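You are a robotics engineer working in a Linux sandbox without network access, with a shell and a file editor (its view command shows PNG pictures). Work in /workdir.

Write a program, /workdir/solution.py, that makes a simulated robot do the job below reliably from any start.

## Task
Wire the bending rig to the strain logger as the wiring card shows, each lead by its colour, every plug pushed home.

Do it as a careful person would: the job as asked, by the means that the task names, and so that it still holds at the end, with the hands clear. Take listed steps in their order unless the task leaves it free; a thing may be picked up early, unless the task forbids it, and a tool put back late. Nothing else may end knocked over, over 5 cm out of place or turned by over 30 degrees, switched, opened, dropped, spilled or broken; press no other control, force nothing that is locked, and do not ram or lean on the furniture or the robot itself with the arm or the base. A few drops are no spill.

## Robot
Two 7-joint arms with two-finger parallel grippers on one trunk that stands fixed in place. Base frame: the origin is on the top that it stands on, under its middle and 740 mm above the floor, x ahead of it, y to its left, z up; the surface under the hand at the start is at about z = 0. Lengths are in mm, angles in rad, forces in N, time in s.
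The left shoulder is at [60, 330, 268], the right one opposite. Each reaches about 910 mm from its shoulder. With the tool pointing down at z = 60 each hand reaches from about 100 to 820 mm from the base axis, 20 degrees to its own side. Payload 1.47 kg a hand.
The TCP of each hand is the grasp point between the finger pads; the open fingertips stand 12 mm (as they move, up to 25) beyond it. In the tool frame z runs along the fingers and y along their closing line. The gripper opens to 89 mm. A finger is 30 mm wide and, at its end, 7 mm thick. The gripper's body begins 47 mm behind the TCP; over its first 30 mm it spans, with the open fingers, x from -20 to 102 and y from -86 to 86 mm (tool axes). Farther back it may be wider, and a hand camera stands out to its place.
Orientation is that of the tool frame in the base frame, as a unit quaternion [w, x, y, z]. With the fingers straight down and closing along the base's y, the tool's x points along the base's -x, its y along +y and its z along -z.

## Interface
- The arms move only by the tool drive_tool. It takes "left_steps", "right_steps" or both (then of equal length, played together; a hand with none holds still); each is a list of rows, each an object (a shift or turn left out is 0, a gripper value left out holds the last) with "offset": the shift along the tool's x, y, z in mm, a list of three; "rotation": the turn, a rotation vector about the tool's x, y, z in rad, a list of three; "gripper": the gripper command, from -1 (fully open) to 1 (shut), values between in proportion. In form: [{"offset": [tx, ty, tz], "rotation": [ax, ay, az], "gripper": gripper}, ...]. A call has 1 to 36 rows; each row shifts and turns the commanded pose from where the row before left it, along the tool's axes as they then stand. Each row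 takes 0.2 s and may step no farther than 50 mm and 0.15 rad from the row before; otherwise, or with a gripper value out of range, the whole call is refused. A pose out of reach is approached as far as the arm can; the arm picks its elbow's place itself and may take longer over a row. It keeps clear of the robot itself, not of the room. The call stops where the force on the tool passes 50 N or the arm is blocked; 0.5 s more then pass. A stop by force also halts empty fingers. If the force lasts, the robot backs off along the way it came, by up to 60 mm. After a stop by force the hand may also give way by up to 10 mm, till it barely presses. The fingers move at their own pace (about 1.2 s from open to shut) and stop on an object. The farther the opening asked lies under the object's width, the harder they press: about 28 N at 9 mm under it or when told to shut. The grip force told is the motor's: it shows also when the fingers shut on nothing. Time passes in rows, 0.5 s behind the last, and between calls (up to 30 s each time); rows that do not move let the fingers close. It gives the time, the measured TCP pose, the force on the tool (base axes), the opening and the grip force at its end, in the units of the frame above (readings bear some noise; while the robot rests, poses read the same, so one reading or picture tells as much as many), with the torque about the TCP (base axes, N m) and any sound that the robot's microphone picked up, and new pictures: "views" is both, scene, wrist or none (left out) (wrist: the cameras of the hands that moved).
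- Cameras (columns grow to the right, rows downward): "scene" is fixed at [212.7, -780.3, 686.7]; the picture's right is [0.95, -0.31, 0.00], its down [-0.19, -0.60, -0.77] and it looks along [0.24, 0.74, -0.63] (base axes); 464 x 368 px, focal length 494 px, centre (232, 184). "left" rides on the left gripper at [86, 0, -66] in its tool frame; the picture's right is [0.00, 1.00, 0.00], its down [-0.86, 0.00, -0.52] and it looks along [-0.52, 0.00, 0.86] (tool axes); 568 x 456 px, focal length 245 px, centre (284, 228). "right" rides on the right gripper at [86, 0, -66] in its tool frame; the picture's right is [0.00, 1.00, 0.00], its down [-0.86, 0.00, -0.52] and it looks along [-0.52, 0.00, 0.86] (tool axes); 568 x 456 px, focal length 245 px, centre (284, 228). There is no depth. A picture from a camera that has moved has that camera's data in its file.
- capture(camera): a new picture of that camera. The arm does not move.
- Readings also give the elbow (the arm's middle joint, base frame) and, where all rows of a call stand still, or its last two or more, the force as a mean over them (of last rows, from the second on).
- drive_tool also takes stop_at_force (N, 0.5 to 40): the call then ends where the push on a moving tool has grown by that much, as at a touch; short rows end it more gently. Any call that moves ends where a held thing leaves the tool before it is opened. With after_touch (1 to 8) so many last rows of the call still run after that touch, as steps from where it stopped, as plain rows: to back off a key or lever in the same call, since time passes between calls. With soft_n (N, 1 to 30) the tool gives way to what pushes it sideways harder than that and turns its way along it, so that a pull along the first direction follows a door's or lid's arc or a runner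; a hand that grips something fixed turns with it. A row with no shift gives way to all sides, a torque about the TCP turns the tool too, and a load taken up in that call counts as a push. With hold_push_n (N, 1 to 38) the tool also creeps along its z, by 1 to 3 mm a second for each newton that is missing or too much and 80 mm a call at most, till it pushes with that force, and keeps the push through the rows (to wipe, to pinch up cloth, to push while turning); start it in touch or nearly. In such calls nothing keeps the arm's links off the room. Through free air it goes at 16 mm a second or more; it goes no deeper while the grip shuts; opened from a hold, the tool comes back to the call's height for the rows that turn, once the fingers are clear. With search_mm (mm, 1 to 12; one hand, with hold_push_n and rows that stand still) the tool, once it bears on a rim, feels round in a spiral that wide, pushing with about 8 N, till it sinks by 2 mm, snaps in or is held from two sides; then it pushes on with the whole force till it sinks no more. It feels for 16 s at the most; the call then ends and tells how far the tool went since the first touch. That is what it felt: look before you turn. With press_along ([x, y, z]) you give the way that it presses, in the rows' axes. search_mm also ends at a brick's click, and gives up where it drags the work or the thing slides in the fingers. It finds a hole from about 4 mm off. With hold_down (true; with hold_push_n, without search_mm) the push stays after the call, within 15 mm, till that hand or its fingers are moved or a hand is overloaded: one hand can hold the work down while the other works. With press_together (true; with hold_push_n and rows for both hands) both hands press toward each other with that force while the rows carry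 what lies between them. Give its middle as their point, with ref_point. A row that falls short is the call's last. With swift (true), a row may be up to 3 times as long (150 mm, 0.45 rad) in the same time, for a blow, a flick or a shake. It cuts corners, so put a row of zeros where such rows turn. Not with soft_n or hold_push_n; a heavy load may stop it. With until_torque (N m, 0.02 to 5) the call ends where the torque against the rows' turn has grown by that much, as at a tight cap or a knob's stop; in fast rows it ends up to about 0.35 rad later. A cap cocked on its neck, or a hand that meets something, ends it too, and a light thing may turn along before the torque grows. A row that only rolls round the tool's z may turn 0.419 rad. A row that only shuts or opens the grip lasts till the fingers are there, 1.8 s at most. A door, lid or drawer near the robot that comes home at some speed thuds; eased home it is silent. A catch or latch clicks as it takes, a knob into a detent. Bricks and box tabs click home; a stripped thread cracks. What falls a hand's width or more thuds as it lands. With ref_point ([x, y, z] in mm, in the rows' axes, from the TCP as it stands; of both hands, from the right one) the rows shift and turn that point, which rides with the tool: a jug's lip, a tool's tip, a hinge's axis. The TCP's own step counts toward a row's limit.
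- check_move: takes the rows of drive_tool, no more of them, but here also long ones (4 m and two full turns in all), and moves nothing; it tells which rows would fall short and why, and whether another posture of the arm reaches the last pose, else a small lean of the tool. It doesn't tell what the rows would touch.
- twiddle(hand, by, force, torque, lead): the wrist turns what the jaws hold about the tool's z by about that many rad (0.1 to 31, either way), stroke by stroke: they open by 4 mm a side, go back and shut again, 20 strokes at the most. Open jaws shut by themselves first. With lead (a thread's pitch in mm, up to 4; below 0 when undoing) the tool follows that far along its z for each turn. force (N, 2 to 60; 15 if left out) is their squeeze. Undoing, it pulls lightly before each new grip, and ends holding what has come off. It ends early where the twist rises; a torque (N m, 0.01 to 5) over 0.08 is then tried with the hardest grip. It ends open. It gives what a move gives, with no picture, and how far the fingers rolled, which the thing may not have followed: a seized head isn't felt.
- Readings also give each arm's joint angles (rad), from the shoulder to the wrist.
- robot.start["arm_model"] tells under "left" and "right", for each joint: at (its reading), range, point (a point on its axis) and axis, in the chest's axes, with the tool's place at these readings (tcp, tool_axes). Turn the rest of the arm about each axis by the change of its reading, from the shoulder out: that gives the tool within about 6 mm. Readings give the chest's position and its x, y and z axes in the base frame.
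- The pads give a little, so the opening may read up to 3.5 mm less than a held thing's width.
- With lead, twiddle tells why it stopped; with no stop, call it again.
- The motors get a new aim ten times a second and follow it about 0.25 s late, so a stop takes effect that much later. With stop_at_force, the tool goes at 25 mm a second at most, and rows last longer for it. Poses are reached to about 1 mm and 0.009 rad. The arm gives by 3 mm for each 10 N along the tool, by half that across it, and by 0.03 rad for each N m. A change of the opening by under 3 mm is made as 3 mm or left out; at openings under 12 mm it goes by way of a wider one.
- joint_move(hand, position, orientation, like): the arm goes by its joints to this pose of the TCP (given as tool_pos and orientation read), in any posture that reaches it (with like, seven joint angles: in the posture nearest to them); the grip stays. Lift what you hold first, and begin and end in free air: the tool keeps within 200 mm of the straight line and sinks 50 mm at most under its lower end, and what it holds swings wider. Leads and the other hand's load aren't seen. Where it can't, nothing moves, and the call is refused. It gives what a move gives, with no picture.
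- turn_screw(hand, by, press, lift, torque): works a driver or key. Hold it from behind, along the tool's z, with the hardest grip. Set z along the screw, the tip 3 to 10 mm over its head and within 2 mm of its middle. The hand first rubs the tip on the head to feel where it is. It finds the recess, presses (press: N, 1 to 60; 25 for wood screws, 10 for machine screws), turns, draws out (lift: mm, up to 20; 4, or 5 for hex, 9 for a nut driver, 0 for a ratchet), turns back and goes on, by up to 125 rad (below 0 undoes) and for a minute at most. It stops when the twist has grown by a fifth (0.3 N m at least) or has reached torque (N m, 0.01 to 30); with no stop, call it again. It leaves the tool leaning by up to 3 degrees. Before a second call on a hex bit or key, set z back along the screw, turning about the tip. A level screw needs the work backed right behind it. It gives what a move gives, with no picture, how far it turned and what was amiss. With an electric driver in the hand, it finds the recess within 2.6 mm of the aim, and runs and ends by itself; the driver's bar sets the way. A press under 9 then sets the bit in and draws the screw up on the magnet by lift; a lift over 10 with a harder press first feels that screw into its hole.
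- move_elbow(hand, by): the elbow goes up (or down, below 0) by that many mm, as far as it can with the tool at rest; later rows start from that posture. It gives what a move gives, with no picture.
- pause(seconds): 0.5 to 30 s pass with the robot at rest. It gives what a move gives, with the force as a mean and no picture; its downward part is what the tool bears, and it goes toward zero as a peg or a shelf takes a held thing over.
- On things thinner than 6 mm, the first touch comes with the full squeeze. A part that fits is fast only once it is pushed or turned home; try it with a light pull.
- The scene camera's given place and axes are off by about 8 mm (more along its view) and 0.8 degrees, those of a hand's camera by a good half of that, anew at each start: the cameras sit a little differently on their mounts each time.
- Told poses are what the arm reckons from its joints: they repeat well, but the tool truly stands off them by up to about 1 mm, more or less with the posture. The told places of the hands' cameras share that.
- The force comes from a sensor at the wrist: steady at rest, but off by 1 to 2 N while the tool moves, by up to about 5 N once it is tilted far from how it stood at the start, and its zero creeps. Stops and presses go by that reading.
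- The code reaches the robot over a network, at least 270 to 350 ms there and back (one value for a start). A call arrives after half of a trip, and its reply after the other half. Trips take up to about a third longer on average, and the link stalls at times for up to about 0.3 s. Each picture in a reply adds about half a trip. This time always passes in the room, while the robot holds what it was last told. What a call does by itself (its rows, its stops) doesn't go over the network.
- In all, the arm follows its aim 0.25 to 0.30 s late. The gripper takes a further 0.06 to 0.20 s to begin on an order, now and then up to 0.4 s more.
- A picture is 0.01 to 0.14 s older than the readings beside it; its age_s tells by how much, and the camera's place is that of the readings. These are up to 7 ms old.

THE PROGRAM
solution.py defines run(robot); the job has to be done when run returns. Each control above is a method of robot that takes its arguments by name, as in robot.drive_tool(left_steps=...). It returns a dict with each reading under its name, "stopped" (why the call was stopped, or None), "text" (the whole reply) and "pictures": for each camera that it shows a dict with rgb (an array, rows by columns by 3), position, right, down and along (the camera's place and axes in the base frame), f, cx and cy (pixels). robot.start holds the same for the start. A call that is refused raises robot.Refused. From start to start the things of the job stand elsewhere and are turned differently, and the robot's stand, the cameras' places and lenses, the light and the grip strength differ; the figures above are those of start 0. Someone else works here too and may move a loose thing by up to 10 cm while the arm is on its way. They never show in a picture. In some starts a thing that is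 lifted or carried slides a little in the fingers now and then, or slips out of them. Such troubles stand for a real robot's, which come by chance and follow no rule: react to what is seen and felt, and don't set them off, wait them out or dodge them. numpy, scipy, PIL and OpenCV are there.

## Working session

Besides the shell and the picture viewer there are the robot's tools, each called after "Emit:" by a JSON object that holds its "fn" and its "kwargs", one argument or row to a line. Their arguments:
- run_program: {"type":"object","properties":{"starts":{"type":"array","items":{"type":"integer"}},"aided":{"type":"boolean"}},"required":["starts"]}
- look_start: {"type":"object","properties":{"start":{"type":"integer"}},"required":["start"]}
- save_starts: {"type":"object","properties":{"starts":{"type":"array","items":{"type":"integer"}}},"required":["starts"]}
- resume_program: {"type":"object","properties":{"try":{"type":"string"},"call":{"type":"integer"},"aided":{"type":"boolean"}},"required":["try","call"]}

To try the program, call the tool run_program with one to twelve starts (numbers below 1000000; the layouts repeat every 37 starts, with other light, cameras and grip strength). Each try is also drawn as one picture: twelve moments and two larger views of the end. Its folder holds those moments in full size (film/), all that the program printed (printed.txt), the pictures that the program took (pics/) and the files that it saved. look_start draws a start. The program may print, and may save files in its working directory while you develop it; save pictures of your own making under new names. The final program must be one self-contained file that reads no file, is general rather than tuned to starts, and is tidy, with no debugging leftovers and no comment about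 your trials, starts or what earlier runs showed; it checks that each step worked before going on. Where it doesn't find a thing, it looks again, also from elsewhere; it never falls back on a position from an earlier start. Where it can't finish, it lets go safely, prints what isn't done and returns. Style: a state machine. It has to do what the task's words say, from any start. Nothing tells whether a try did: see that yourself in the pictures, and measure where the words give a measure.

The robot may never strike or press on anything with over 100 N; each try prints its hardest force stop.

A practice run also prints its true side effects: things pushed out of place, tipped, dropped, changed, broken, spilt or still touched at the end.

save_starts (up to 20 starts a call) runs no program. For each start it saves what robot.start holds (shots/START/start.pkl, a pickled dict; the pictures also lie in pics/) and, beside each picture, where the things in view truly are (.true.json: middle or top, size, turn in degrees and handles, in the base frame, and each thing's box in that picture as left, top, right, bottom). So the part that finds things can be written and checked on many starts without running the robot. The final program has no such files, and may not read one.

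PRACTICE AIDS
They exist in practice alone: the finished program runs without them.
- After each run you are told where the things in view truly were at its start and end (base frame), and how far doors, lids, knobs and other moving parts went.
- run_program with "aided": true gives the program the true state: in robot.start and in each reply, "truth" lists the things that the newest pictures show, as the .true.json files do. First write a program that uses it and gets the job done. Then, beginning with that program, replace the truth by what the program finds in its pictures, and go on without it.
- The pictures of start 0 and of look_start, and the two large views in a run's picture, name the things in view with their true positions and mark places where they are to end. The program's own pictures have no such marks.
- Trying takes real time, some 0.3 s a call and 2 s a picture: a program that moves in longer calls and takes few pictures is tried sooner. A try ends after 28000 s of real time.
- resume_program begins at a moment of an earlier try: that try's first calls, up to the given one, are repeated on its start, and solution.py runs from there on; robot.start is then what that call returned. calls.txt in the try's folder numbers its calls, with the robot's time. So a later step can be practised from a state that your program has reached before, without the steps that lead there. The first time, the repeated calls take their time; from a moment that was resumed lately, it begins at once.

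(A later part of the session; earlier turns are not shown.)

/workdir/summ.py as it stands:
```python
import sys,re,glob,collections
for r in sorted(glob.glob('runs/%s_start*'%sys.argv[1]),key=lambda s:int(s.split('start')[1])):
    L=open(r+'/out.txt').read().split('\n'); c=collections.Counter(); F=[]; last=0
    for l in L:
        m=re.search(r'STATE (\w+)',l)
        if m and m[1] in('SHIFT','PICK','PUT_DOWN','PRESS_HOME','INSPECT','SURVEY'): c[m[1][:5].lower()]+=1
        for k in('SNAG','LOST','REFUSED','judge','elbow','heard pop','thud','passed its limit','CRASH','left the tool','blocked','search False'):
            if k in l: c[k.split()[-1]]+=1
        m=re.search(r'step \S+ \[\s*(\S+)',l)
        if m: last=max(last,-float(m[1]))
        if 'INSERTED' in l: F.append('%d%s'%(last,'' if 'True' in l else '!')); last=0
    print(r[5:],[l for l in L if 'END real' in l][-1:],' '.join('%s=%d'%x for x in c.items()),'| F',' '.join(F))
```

Emit:
{"fn": "run_program", "kwargs": {
  "starts": [50,37023,59,74025,63,370002,41,555006,44,740009,47,925011]
}}

```text
start 50: the program ran to its end; ended at 2266 s after 1064 calls; force stops 0; side effects: none; picture: runs/029_start50/film.png
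truly, at the start (base frame, mm): green lead middle [237.0, -133.0, 3.0]; green plug middle [243.0, 132.0, 7.0], turned -1.0 degrees; green plug middle [232.0, -398.0, 7.0], turned -2.0 degrees; red lead middle [148.0, 38.0, 5.0]; red plug middle [224.0, 292.0, 7.0], turned -17.0 degrees; red plug middle [107.0, -219.0, 7.0], turned -177.0 degrees; yellow lead middle [318.0, -154.0, 3.0]; yellow plug middle [301.0, 111.0, 7.0], turned -176.0 degrees; yellow plug middle [337.0, -418.0, 7.0], turned 4.0 degrees; blue lead middle [217.0, -47.0, 3.0]; blue plug middle [220.0, 217.0, 7.0], turned -3.0 degrees; white lead middle [272.0, -22.0, 3.0]; white plug middle [283.0, 243.0, 7.0], turned 178.0 degrees; white plug middle [260.0, -286.0, 7.0], turned 178.0 degrees; orange lead middle [168.0, -107.0, 5.0]; orange plug middle [166.0, 158.0, 7.0], turned 0.0 degrees
truly, at the end (base frame, mm): green lead middle [250.0, 16.0, 22.0]; green plug middle [320.0, 223.0, 40.0], turned -85.0 degrees; green plug middle [347.0, -140.0, 40.0], turned 87.0 degrees; red lead middle [211.0, 36.0, 19.0]; red plug middle [322.0, 180.0, 40.0], turned -89.0 degrees; red plug middle [349.0, -96.0, 40.0], turned -90.0 degrees; yellow lead middle [244.0, -61.0, 18.0]; yellow plug middle [323.0, 136.0, 40.0], turned 91.0 degrees; yellow plug middle [347.0, -228.0, 40.0], turned 91.0 degrees; blue lead middle [228.0, -58.0, 18.0]; blue plug middle [326.0, 92.0, 40.0], turned 82.0 degrees; blue plug middle [347.0, -184.0, 40.0], turned -92.0 degrees; white lead middle [253.0, -119.0, 13.0]; white plug middle [328.0, 48.0, 40.0], turned 91.0 degrees; white plug middle [345.0, -316.0, 40.0], turned 90.0 degrees; orange lead middle [214.0, -134.0, 21.0]

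start 37023: the program ran to its end; ended at 1080 s after 583 calls; force stops 0; side effects: none; picture: runs/029_start37023/film.png
truly, at the start (base frame, mm): green lead middle [246.0, -144.0, 3.0]; green plug middle [284.0, 117.0, 7.0], turned -180.0 degrees; green plug middle [206.0, -406.0, 7.0], turned -9.0 degrees; red lead middle [222.0, 47.0, 3.0]; red plug middle [254.0, 310.0, 7.0], turned -7.0 degrees; red plug middle [191.0, -216.0, 7.0], turned -8.0 degrees; yellow lead middle [327.0, -28.0, 4.0]; yellow plug middle [280.0, 232.0, 7.0], turned 9.0 degrees; yellow plug middle [359.0, -290.0, 7.0], turned -171.0 degrees; blue lead middle [263.0, -170.0, 4.0]; blue plug middle [237.0, 91.0, 7.0], turned 4.0 degrees; blue plug middle [259.0, -434.0, 7.0], turned -180.0 degrees; white lead middle [310.0, -68.0, 3.0]; white plug middle [330.0, 189.0, 7.0], turned -167.0 degrees; white plug middle [286.0, -329.0, 7.0], turned -3.0 degrees; orange lead middle [189.0, -38.0, 3.0]
truly, at the end (base frame, mm): green lead middle [285.0, 17.0, 20.0]; green plug middle [367.0, 210.0, 40.0], turned -85.0 degrees; green plug middle [398.0, -143.0, 40.0], turned -91.0 degrees; red lead middle [260.0, 25.0, 19.0]; red plug middle [371.0, 166.0, 40.0], turned -71.0 degrees; red plug middle [399.0, -99.0, 40.0], turned 92.0 degrees; yellow lead middle [282.0, -60.0, 14.0]; yellow plug middle [374.0, 122.0, 40.0], turned -79.0 degrees; yellow plug middle [395.0, -231.0, 40.0], turned 96.0 degrees; blue lead middle [270.0, -61.0, 16.0]; blue plug middle [376.0, 78.0, 40.0], turned 92.0 degrees; blue plug middle [397.0, -187.0, 40.0], turned 91.0 degrees; white lead middle [286.0, -131.0, 17.0]; white plug middle [381.0, 34.0, 40.0], turned 94.0 degrees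; white plug middle [394.0, -319.0, 40.0], turned 88.0 degrees; orange lead middle [263.0, -147.0, 19.0]

start 59: the program ran to its end; ended at 1242 s after 678 calls; force stops 0; side effects: none; picture: runs/029_start59/film.png
truly, at the start (base frame, mm): green lead middle [336.0, 20.0, 3.0]; green plug middle [336.0, 285.0, 7.0], turned 0.0 degrees; green plug middle [335.0, -245.0, 7.0], turned -1.0 degrees; red lead middle [287.0, 128.0, 3.0]; red plug middle [349.0, 386.0, 7.0], turned 167.0 degrees; red plug middle [244.0, -132.0, 7.0], turned -5.0 degrees; yellow lead middle [399.0, 0.0, 3.0]; yellow plug middle [400.0, 265.0, 7.0], turned -180.0 degrees; yellow plug middle [400.0, -265.0, 7.0], turned 0.0 degrees; blue lead middle [304.0, -71.0, 3.0]; blue plug middle [309.0, 194.0, 7.0], turned -2.0 degrees; blue plug middle [297.0, -336.0, 7.0], turned 179.0 degrees; white lead middle [367.0, 8.0, 3.0]; white plug middle [366.0, 273.0, 7.0], turned -180.0 degrees; white plug middle [366.0, -257.0, 7.0], turned -180.0 degrees; orange lead middle [206.0, -19.0, 3.0]
truly, at the end (base frame, mm): green lead middle [324.0, 75.0, 16.0]; green plug middle [414.0, 273.0, 40.0], turned -81.0 degrees; green plug middle [427.0, -91.0, 40.0], turned -96.0 degrees; red lead middle [298.0, 85.0, 18.0]; red plug middle [416.0, 229.0, 40.0], turned 91.0 degrees; red plug middle [427.0, -47.0, 40.0], turned 91.0 degrees; yellow lead middle [320.0, -5.0, 17.0]; yellow plug middle [419.0, 186.0, 40.0], turned 93.0 degrees; yellow plug middle [425.0, -179.0, 40.0], turned 90.0 degrees; blue lead middle [309.0, -2.0, 18.0]; blue plug middle [420.0, 142.0, 40.0], turned 91.0 degrees; blue plug middle [427.0, -135.0, 40.0], turned 92.0 degrees; white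 lead middle [325.0, -76.0, 15.0]; white plug middle [422.0, 98.0, 40.0], turned 88.0 degrees; white plug middle [425.0, -267.0, 40.0], turned 93.0 degrees; orange lead middle [309.0, -64.0, 20.0]

start 74025: the program ran to its end; ended at 1164 s after 622 calls; force stops 0; side effects: none; picture: runs/029_start74025/film.png
truly, at the start (base frame, mm): green lead middle [379.0, -109.0, 4.0]; green plug middle [430.0, 150.0, 7.0], turned -5.0 degrees; green plug middle [311.0, -364.0, 7.0], turned 170.0 degrees; red lead middle [173.0, -9.0, 3.0]; red plug middle [165.0, -273.0, 7.0], turned -3.0 degrees; yellow lead middle [409.0, 3.0, 3.0]; yellow plug middle [417.0, 267.0, 7.0], turned 178.0 degrees; yellow plug middle [397.0, -261.0, 7.0], turned -4.0 degrees; blue lead middle [318.0, 9.0, 3.0]; blue plug middle [327.0, 274.0, 7.0], turned -2.0 degrees; blue plug middle [307.0, -256.0, 7.0], turned 178.0 degrees; white lead middle [364.0, -14.0, 4.0]; white plug middle [364.0, 250.0, 7.0], turned 180.0 degrees; white plug middle [377.0, -277.0, 7.0], turned -2.0 degrees; orange lead middle [249.0, 5.0, 3.0]; orange plug middle [282.0, 268.0, 7.0], turned 179.0 degrees
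truly, at the end (base frame, mm): green lead middle [369.0, -142.0, 24.0]; green plug middle [321.0, 7.0, 9.0], turned 172.0 degrees; green plug middle [438.0, -103.0, 40.0], turned -96.0 degrees; red lead middle [333.0, 83.0, 19.0]; red plug middle [472.0, 212.0, 40.0], turned -91.0 degrees; red plug middle [444.0, -59.0, 41.0], turned -88.0 degrees; yellow lead middle [352.0, 0.0, 14.0]; yellow plug middle [475.0, 168.0, 40.0], turned 90.0 degrees; yellow plug middle [428.0, -190.0, 40.0], turned 85.0 degrees; blue lead middle [339.0, -14.0, 18.0]; blue plug middle [477.0, 124.0, 40.0], turned -85.0 degrees; blue plug middle [433.0, -146.0, 40.0], turned -99.0 degrees; white lead middle [357.0, -74.0, 25.0]; white plug middle [480.0, 80.0, 40.0], turned -79.0 degrees; white plug middle [418.0, -277.0, 40.0], turned 87.0 degrees; orange lead middle [328.0, -86.0, 20.0]
Not done: the green lead is not home in socket 1 of the rig.

start 63: the program ran to its end; ended at 1402 s after 740 calls; force stops 0; side effects: none; picture: runs/029_start63/film.png
truly, at the start (base frame, mm): green lead middle [332.0, -129.0, 3.0]; green plug middle [330.0, 136.0, 7.0], turned 0.0 degrees; green plug middle [334.0, -394.0, 7.0], turned 0.0 degrees; red lead middle [211.0, -100.0, 3.0]; red plug middle [229.0, 162.0, 7.0], turned 8.0 degrees; red plug middle [204.0, -363.0, 7.0], turned -178.0 degrees; yellow lead middle [405.0, 23.0, 3.0]; yellow plug middle [412.0, 288.0, 7.0], turned 179.0 degrees; yellow plug middle [399.0, -242.0, 7.0], turned -2.0 degrees; blue lead middle [305.0, -10.0, 3.0]; blue plug middle [303.0, 255.0, 7.0], turned 0.0 degrees; blue plug middle [304.0, -275.0, 7.0], turned -180.0 degrees; white lead middle [416.0, -118.0, 3.0];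 white plug middle [424.0, 147.0, 7.0], turned 179.0 degrees; white plug middle [406.0, -383.0, 7.0], turned 178.0 degrees; orange lead middle [220.0, -30.0, 4.0]
truly, at the end (base frame, mm): green lead middle [347.0, 76.0, 16.0]; green plug middle [440.0, 264.0, 40.0], turned 87.0 degrees; green plug middle [454.0, -96.0, 40.0], turned 103.0 degrees; red lead middle [323.0, 81.0, 19.0]; red plug middle [439.0, 220.0, 40.0], turned 101.0 degrees; red plug middle [455.0, -52.0, 40.0], turned 95.0 degrees; yellow lead middle [347.0, 3.0, 18.0]; yellow plug middle [437.0, 176.0, 40.0], turned 87.0 degrees; yellow plug middle [454.0, -184.0, 40.0], turned 91.0 degrees; blue lead middle [323.0, -4.0, 17.0]; blue plug middle [438.0, 132.0, 40.0], turned -33.0 degrees; blue plug middle [455.0, -140.0, 40.0], turned -159.0 degrees; white lead middle [345.0, -94.0, 15.0]; white plug middle [436.0, 88.0, 40.0], turned 85.0 degrees; white plug middle [455.0, -272.0, 40.0], turned 92.0 degrees; orange lead middle [321.0, -92.0, 17.0]

start 370002: the program ran to its end; ended at 1121 s after 609 calls; force stops 0; side effects: none; picture: runs/029_start370002/film.png
truly, at the start (base frame, mm): green lead middle [397.0, 78.0, 3.0]; green plug middle [380.0, 340.0, 7.0], turned -177.0 degrees; green plug middle [419.0, -184.0, 7.0], turned 1.0 degrees; red lead middle [187.0, -49.0, 3.0]; red plug middle [200.0, 216.0, 7.0], turned -3.0 degrees; red plug middle [174.0, -313.0, 7.0], turned -4.0 degrees; yellow lead middle [417.0, -1.0, 4.0]; yellow plug middle [408.0, 250.0, 7.0], turned 28.0 degrees; yellow plug middle [399.0, -260.0, 7.0], turned -177.0 degrees; blue lead middle [319.0, -43.0, 3.0]; blue plug middle [308.0, 221.0, 7.0], turned 2.0 degrees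; blue plug middle [327.0, -308.0, 7.0], turned -178.0 degrees; white lead middle [367.0, 8.0, 3.0]; white plug middle [366.0, 273.0, 7.0], turned -180.0 degrees; white plug middle [366.0, -257.0, 7.0], turned -180.0 degrees; orange lead middle [275.0, -75.0, 3.0]
truly, at the end (base frame, mm): green lead middle [333.0, 65.0, 15.0]; green plug middle [429.0, 259.0, 40.0], turned 83.0 degrees; green plug middle [439.0, -102.0, 40.0], turned 117.0 degrees; red lead middle [317.0, 71.0, 18.0]; red plug middle [440.0, 216.0, 40.0], turned -76.0 degrees; red plug middle [433.0, -58.0, 41.0], turned -85.0 degrees; yellow lead middle [345.0, -16.0, 18.0]; yellow plug middle [450.0, 173.0, 40.0], turned 104.0 degrees; yellow plug middle [447.0, -189.0, 40.0], turned 97.0 degrees; blue lead middle [329.0, -17.0, 17.0]; blue plug middle [461.0, 131.0, 40.0], turned -72.0 degrees; blue plug middle [444.0, -145.0, 40.0], turned 103.0 degrees; white lead middle [363.0, -101.0, 16.0]; white plug middle [473.0, 88.0, 40.0], turned 104.0 degrees; white plug middle [457.0, -277.0, 40.0], turned 97.0 degrees; orange lead middle [346.0, -87.0, 19.0]

start 41: the program ran to its end; ended at 1079 s after 600 calls; force stops 0; side effects: none; picture: runs/029_start41/film.png
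truly, at the start (base frame, mm): green lead middle [337.0, -133.0, 3.0]; green plug middle [332.0, 131.0, 7.0], turned 1.0 degrees; green plug middle [342.0, -398.0, 7.0], turned 1.0 degrees; red lead middle [246.0, 18.0, 3.0]; red plug middle [272.0, 282.0, 7.0], turned -5.0 degrees; red plug middle [205.0, -243.0, 7.0], turned 167.0 degrees; yellow lead middle [435.0, 15.0, 3.0]; yellow plug middle [438.0, 280.0, 7.0], turned 180.0 degrees; yellow plug middle [432.0, -250.0, 7.0], turned -1.0 degrees; blue lead middle [314.0, -41.0, 3.0]; blue plug middle [317.0, 224.0, 7.0], turned -1.0 degrees; blue plug middle [307.0, -306.0, 7.0], turned 179.0 degrees; white lead middle [403.0, -180.0, 3.0]; white plug middle [373.0, 84.0, 7.0], turned -173.0 degrees; white plug middle [432.0, -443.0, 7.0], turned -173.0 degrees; orange lead middle [212.0, -105.0, 3.0]
truly, at the end (base frame, mm): green lead middle [369.0, 41.0, 17.0]; green plug middle [486.0, 222.0, 40.0], turned -86.0 degrees; green plug middle [454.0, -143.0, 40.0], turned -94.0 degrees; red lead middle [347.0, 43.0, 17.0]; red plug middle [485.0, 178.0, 40.0], turned -87.0 degrees; red plug middle [455.0, -99.0, 40.0], turned -92.0 degrees; yellow lead middle [371.0, -45.0, 16.0]; yellow plug middle [487.0, 134.0, 40.0], turned 90.0 degrees; yellow plug middle [453.0, -231.0, 40.0], turned 90.0 degrees; blue lead middle [348.0, -43.0, 17.0]; blue plug middle [488.0, 90.0, 40.0], turned -87.0 degrees; blue plug middle [453.0, -187.0, 40.0], turned -94.0 degrees; white lead middle [368.0, -133.0, 18.0]; white plug middle [489.0, 46.0, 40.0], turned -87.0 degrees; white plug middle [452.0, -319.0, 40.0], turned -96.0 degrees; orange lead middle [348.0, -129.0, 19.0]

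start 555006: the program ran to its end; ended at 1616 s after 780 calls; force stops 0; side effects: none; picture: runs/029_start555006/film.png
truly, at the start (base frame, mm): green lead middle [282.0, -112.0, 3.0]; green plug middle [282.0, 153.0, 7.0], turned 0.0 degrees; green plug middle [282.0, -377.0, 7.0], turned -1.0 degrees; red lead middle [167.0, -138.0, 3.0]; red plug middle [156.0, 127.0, 7.0], turned 2.0 degrees; red plug middle [178.0, -403.0, 7.0], turned 1.0 degrees; yellow lead middle [371.0, -116.0, 3.0]; yellow plug middle [378.0, 149.0, 7.0], turned 179.0 degrees; yellow plug middle [364.0, -380.0, 7.0], turned -2.0 degrees; blue lead middle [330.0, -206.0, 3.0]; blue plug middle [366.0, 56.0, 7.0], turned -7.0 degrees; blue plug middle [291.0, -468.0, 7.0], turned 172.0 degrees; white lead middle [336.0, -35.0, 4.0]; white plug middle [337.0, 228.0, 7.0], turned 177.0 degrees; white plug middle [383.0, -293.0, 7.0], turned 18.0 degrees; orange lead middle [219.0, -111.0, 3.0]
truly, at the end (base frame, mm): green lead middle [286.0, -9.0, 17.0]; green plug middle [398.0, 170.0, 40.0], turned -44.0 degrees; green plug middle [394.0, -180.0, 40.0], turned 98.0 degrees; red lead middle [275.0, -6.0, 18.0]; red plug middle [406.0, 127.0, 40.0], turned 91.0 degrees; red plug middle [397.0, -137.0, 40.0], turned 84.0 degrees; yellow lead middle [292.0, -92.0, 17.0]; yellow plug middle [413.0, 83.0, 40.0], turned 93.0 degrees; yellow plug middle [386.0, -268.0, 40.0], turned 91.0 degrees; blue lead middle [280.0, -91.0, 15.0]; blue plug middle [420.0, 40.0, 40.0], turned -67.0 degrees; blue plug middle [390.0, -224.0, 40.0], turned -96.0 degrees; white lead middle [298.0, -178.0, 19.0]; white plug middle [427.0, -4.0, 40.0], turned 101.0 degrees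; white plug middle [382.0, -356.0, 40.0], turned 85.0 degrees; orange lead middle [275.0, -227.0, 16.0]
Not done: the orange lead is not home in socket 5 of the logger.

start 44: the program ran to its end; ended at 473 s after 265 calls; force stops 0; side effects: none; picture: runs/029_start44/film.png
truly, at the start (base frame, mm): green lead middle [302.0, -45.0, 4.0]; green plug middle [409.0, 184.0, 7.0], turned 133.0 degrees; green plug middle [269.0, -305.0, 7.0], turned -5.0 degrees; red lead middle [253.0, 125.0, 3.0]; red plug middle [273.0, 389.0, 7.0], turned -4.0 degrees; red plug middle [233.0, -139.0, 7.0], turned -14.0 degrees; yellow lead middle [424.0, -60.0, 3.0]; yellow plug middle [481.0, 197.0, 7.0], turned 160.0 degrees; yellow plug middle [395.0, -323.0, 7.0], turned -6.0 degrees; blue lead middle [313.0, 94.0, 3.0]; blue plug middle [317.0, 359.0, 7.0], turned -1.0 degrees; blue plug middle [305.0, -170.0, 7.0], turned 179.0 degrees; white lead middle [434.0, 155.0, 3.0]; white plug middle [496.0, 413.0, 7.0], turned 167.0 degrees; white plug middle [373.0, -103.0, 7.0], turned 167.0 degrees; orange lead middle [213.0, -16.0, 3.0]
truly, at the end (base frame, mm): green lead middle [301.0, -45.0, 4.0]; green plug middle [267.0, -305.0, 7.0], turned 174.0 degrees; red lead middle [253.0, 125.0, 3.0]; red plug middle [273.0, 389.0, 7.0], turned -4.0 degrees; red plug middle [233.0, -139.0, 7.0], turned -4.0 degrees; yellow lead middle [275.0, -205.0, 5.0]; yellow plug middle [263.0, 54.0, 7.0], turned 5.0 degrees; yellow plug middle [202.0, -450.0, 7.0], turned 149.0 degrees; blue lead middle [309.0, 95.0, 3.0]; blue plug middle [317.0, 359.0, 7.0], turned -1.0 degrees; blue plug middle [287.0, -169.0, 7.0], turned 178.0 degrees; white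 lead middle [434.0, 155.0, 3.0]; white plug middle [496.0, 413.0, 7.0], turned -13.0 degrees; white plug middle [371.0, -102.0, 7.0], turned 164.0 degrees; orange lead middle [213.0, -16.0, 3.0]; orange plug middle [157.0, -275.0, 7.0], turned -13.0 degrees
Not done: the green lead is not home in socket 1 of the rig.
Not done: the green lead is not home in socket 2 of the logger.
Not done: the red lead is not home in socket 2 of the rig.
Not done: the red lead is not home in socket 1 of the logger.
Not done: the yellow lead is not home in socket 3 of the rig.
Not done: the yellow lead is not home in socket 4 of the logger.
Not done: the blue lead is not home in socket 4 of the rig.
Not done: the blue lead is not home in socket 3 of the logger.
Not done: the white lead is not home in socket 5 of the rig.
Not done: the white lead is not home in socket 6 of the logger.
Not done: the orange lead is not home in socket 6 of the rig.
Not done: the orange lead is not home in socket 5 of the logger.

start 740009: the program ran to its end; ended at 913 s after 500 calls; force stops 0; side effects: none; picture: runs/029_start740009/film.png
truly, at the start (base frame, mm): green lead middle [368.0, -74.0, 6.0]; green plug middle [336.0, 189.0, 7.0], turned -176.0 degrees; green plug middle [417.0, -334.0, 7.0], turned 6.0 degrees; red lead middle [260.0, 110.0, 4.0]; red plug middle [319.0, 366.0, 7.0], turned -10.0 degrees; red plug middle [172.0, -138.0, 7.0], turned 161.0 degrees; yellow lead middle [402.0, 70.0, 3.0]; yellow plug middle [403.0, 335.0, 7.0], turned -180.0 degrees; yellow plug middle [402.0, -195.0, 7.0], turned 0.0 degrees; blue lead middle [230.0, -59.0, 5.0]; blue plug middle [171.0, 186.0, 7.0], turned -13.0 degrees; blue plug middle [269.0, -306.0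, 7.0], turned 167.0 degrees; white lead middle [353.0, 44.0, 3.0]; white plug middle [372.0, 305.0, 7.0], turned -179.0 degrees; white plug middle [352.0, -213.0, 7.0], turned 22.0 degrees; orange lead middle [232.0, 42.0, 3.0]
truly, at the end (base frame, mm): green lead middle [365.0, 140.0, 18.0]; green plug middle [471.0, 326.0, 40.0], turned 84.0 degrees; green plug middle [453.0, -36.0, 40.0], turned 87.0 degrees; red lead middle [340.0, 154.0, 17.0]; red plug middle [465.0, 283.0, 40.0], turned -85.0 degrees; red plug middle [456.0, 8.0, 40.0], turned -96.0 degrees; yellow lead middle [356.0, 65.0, 15.0]; yellow plug middle [461.0, 239.0, 40.0], turned 82.0 degrees; yellow plug middle [447.0, -123.0, 40.0], turned -100.0 degrees; blue lead middle [334.0, 42.0, 20.0]; blue plug middle [456.0, 195.0, 40.0], turned 85.0 degrees; blue plug middle [450.0, -80.0, 40.0], turned 57.0 degrees; white lead middle [355.0, -12.0, 18.0]; white plug middle [452.0, 152.0, 40.0], turned 79.0 degrees; white plug middle [439.0, -211.0, 40.0], turned -104.0 degrees; orange lead middle [326.0, -11.0, 18.0]

start 47: the program ran to its end; ended at 2601 s after 1221 calls; force stops 0; side effects: none; picture: runs/029_start47/film.png
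truly, at the start (base frame, mm): green lead middle [332.0, -10.0, 4.0]; green plug middle [332.0, 255.0, 7.0], turned 180.0 degrees; green plug middle [331.0, -275.0, 7.0], turned -2.0 degrees; red lead middle [149.0, -92.0, 3.0]; red plug middle [191.0, -354.0, 7.0], turned 8.0 degrees; yellow lead middle [406.0, -10.0, 3.0]; yellow plug middle [412.0, 255.0, 7.0], turned 179.0 degrees; yellow plug middle [402.0, -275.0, 7.0], turned -1.0 degrees; blue lead middle [336.0, 94.0, 3.0]; blue plug middle [384.0, 349.0, 7.0], turned -1.0 degrees; blue plug middle [293.0, -158.0, 7.0], turned -169.0 degrees; white lead middle [365.0, 8.0, 5.0]; white plug middle [302.0, 255.0, 8.0], turned 18.0 degrees; white plug middle [369.0, -256.0, 7.0], turned -180.0 degrees; orange lead middle [213.0, -47.0, 3.0]; orange plug middle [198.0, 218.0, 7.0], turned -171.0 degrees
truly, at the end (base frame, mm): green lead middle [335.0, 82.0, 19.0]; green plug middle [429.0, 274.0, 40.0], turned 97.0 degrees; green plug middle [451.0, -76.0, 40.0], turned 91.0 degrees; red lead middle [283.0, 116.0, 12.0]; red plug middle [269.0, 357.0, 7.0], turned -20.0 degrees; red plug middle [452.0, -32.0, 40.0], turned -96.0 degrees; yellow lead middle [341.0, 1.0, 18.0]; yellow plug middle [441.0, 187.0, 40.0], turned 98.0 degrees; yellow plug middle [449.0, -164.0, 40.0], turned 89.0 degrees; blue lead middle [339.0, 38.0, 20.0]; blue plug middle [448.0, 144.0, 40.0], turned 98.0 degrees; blue plug middle [450.0, -120.0, 40.0], turned -150.0 degrees; white lead middle [344.0, -79.0, 16.0]; white plug middle [454.0, 100.0, 40.0], turned 97.0 degrees; white plug middle [448.0, -252.0, 40.0], turned 90.0 degrees; orange lead middle [266.0, -52.0, 11.0]
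CRASH ^^
  File "solution.py", line 1171, in call
    reply = getattr(self.robot, control)(**arguments)
  File "solution.py", line 2003, in f
    if s.__dict__.get('t',0)>2600: raise SystemError('dev time cap')
                                   ^^^^^^^^^^^^^^^^^^^^^^^^^^^^^^^^^
SystemError: dev time cap

start 925011: the program ran to its end; ended at 1125 s after 619 calls; force stops 0; side effects: none; picture: runs/029_start925011/film.png
truly, at the start (base frame, mm): green lead middle [348.0, 42.0, 4.0]; green plug middle [330.0, 306.0, 7.0], turned -175.0 degrees; green plug middle [383.0, -220.0, 7.0], turned 12.0 degrees; red lead middle [210.0, 48.0, 5.0]; red plug middle [224.0, 312.0, 7.0], turned -6.0 degrees; red plug middle [175.0, -214.0, 7.0], turned 172.0 degrees; yellow lead middle [359.0, -71.0, 3.0]; yellow plug middle [369.0, 192.0, 7.0], turned 180.0 degrees; yellow plug middle [364.0, -333.0, 7.0], turned 9.0 degrees; blue lead middle [264.0, -27.0, 3.0]; blue plug middle [262.0, 238.0, 7.0], turned 0.0 degrees; blue plug middle [264.0, -292.0, 7.0], turned -180.0 degrees; white lead middle [315.0, -32.0, 3.0]; white plug middle [317.0, 233.0, 7.0], turned -180.0 degrees; white plug middle [313.0, -297.0, 7.0], turned 180.0 degrees; orange lead middle [187.0, -70.0, 5.0]
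truly, at the end (base frame, mm): green lead middle [309.0, 32.0, 16.0]; green plug middle [402.0, 220.0, 40.0], turned -88.0 degrees; green plug middle [407.0, -152.0, 40.0], turned -88.0 degrees; red lead middle [280.0, 31.0, 19.0]; red plug middle [399.0, 176.0, 40.0], turned -93.0 degrees; red plug middle [404.0, -108.0, 40.0], turned -86.0 degrees; yellow lead middle [311.0, -57.0, 16.0]; yellow plug middle [396.0, 132.0, 40.0], turned -91.0 degrees; yellow plug middle [413.0, -240.0, 40.0], turned -98.0 degrees; blue lead middle [282.0, -58.0, 16.0]; blue plug middle [393.0, 88.0, 40.0], turned -50.0 degrees; blue plug middle [410.0, -196.0, 40.0], turned 98.0 degrees; white lead middle [310.0, -144.0, 16.0]; white plug middle [391.0, 44.0, 40.0], turned 78.0 degrees; white plug middle [420.0, -327.0, 40.0], turned 95.0 degrees; orange lead middle [283.0, -142.0, 20.0]
```

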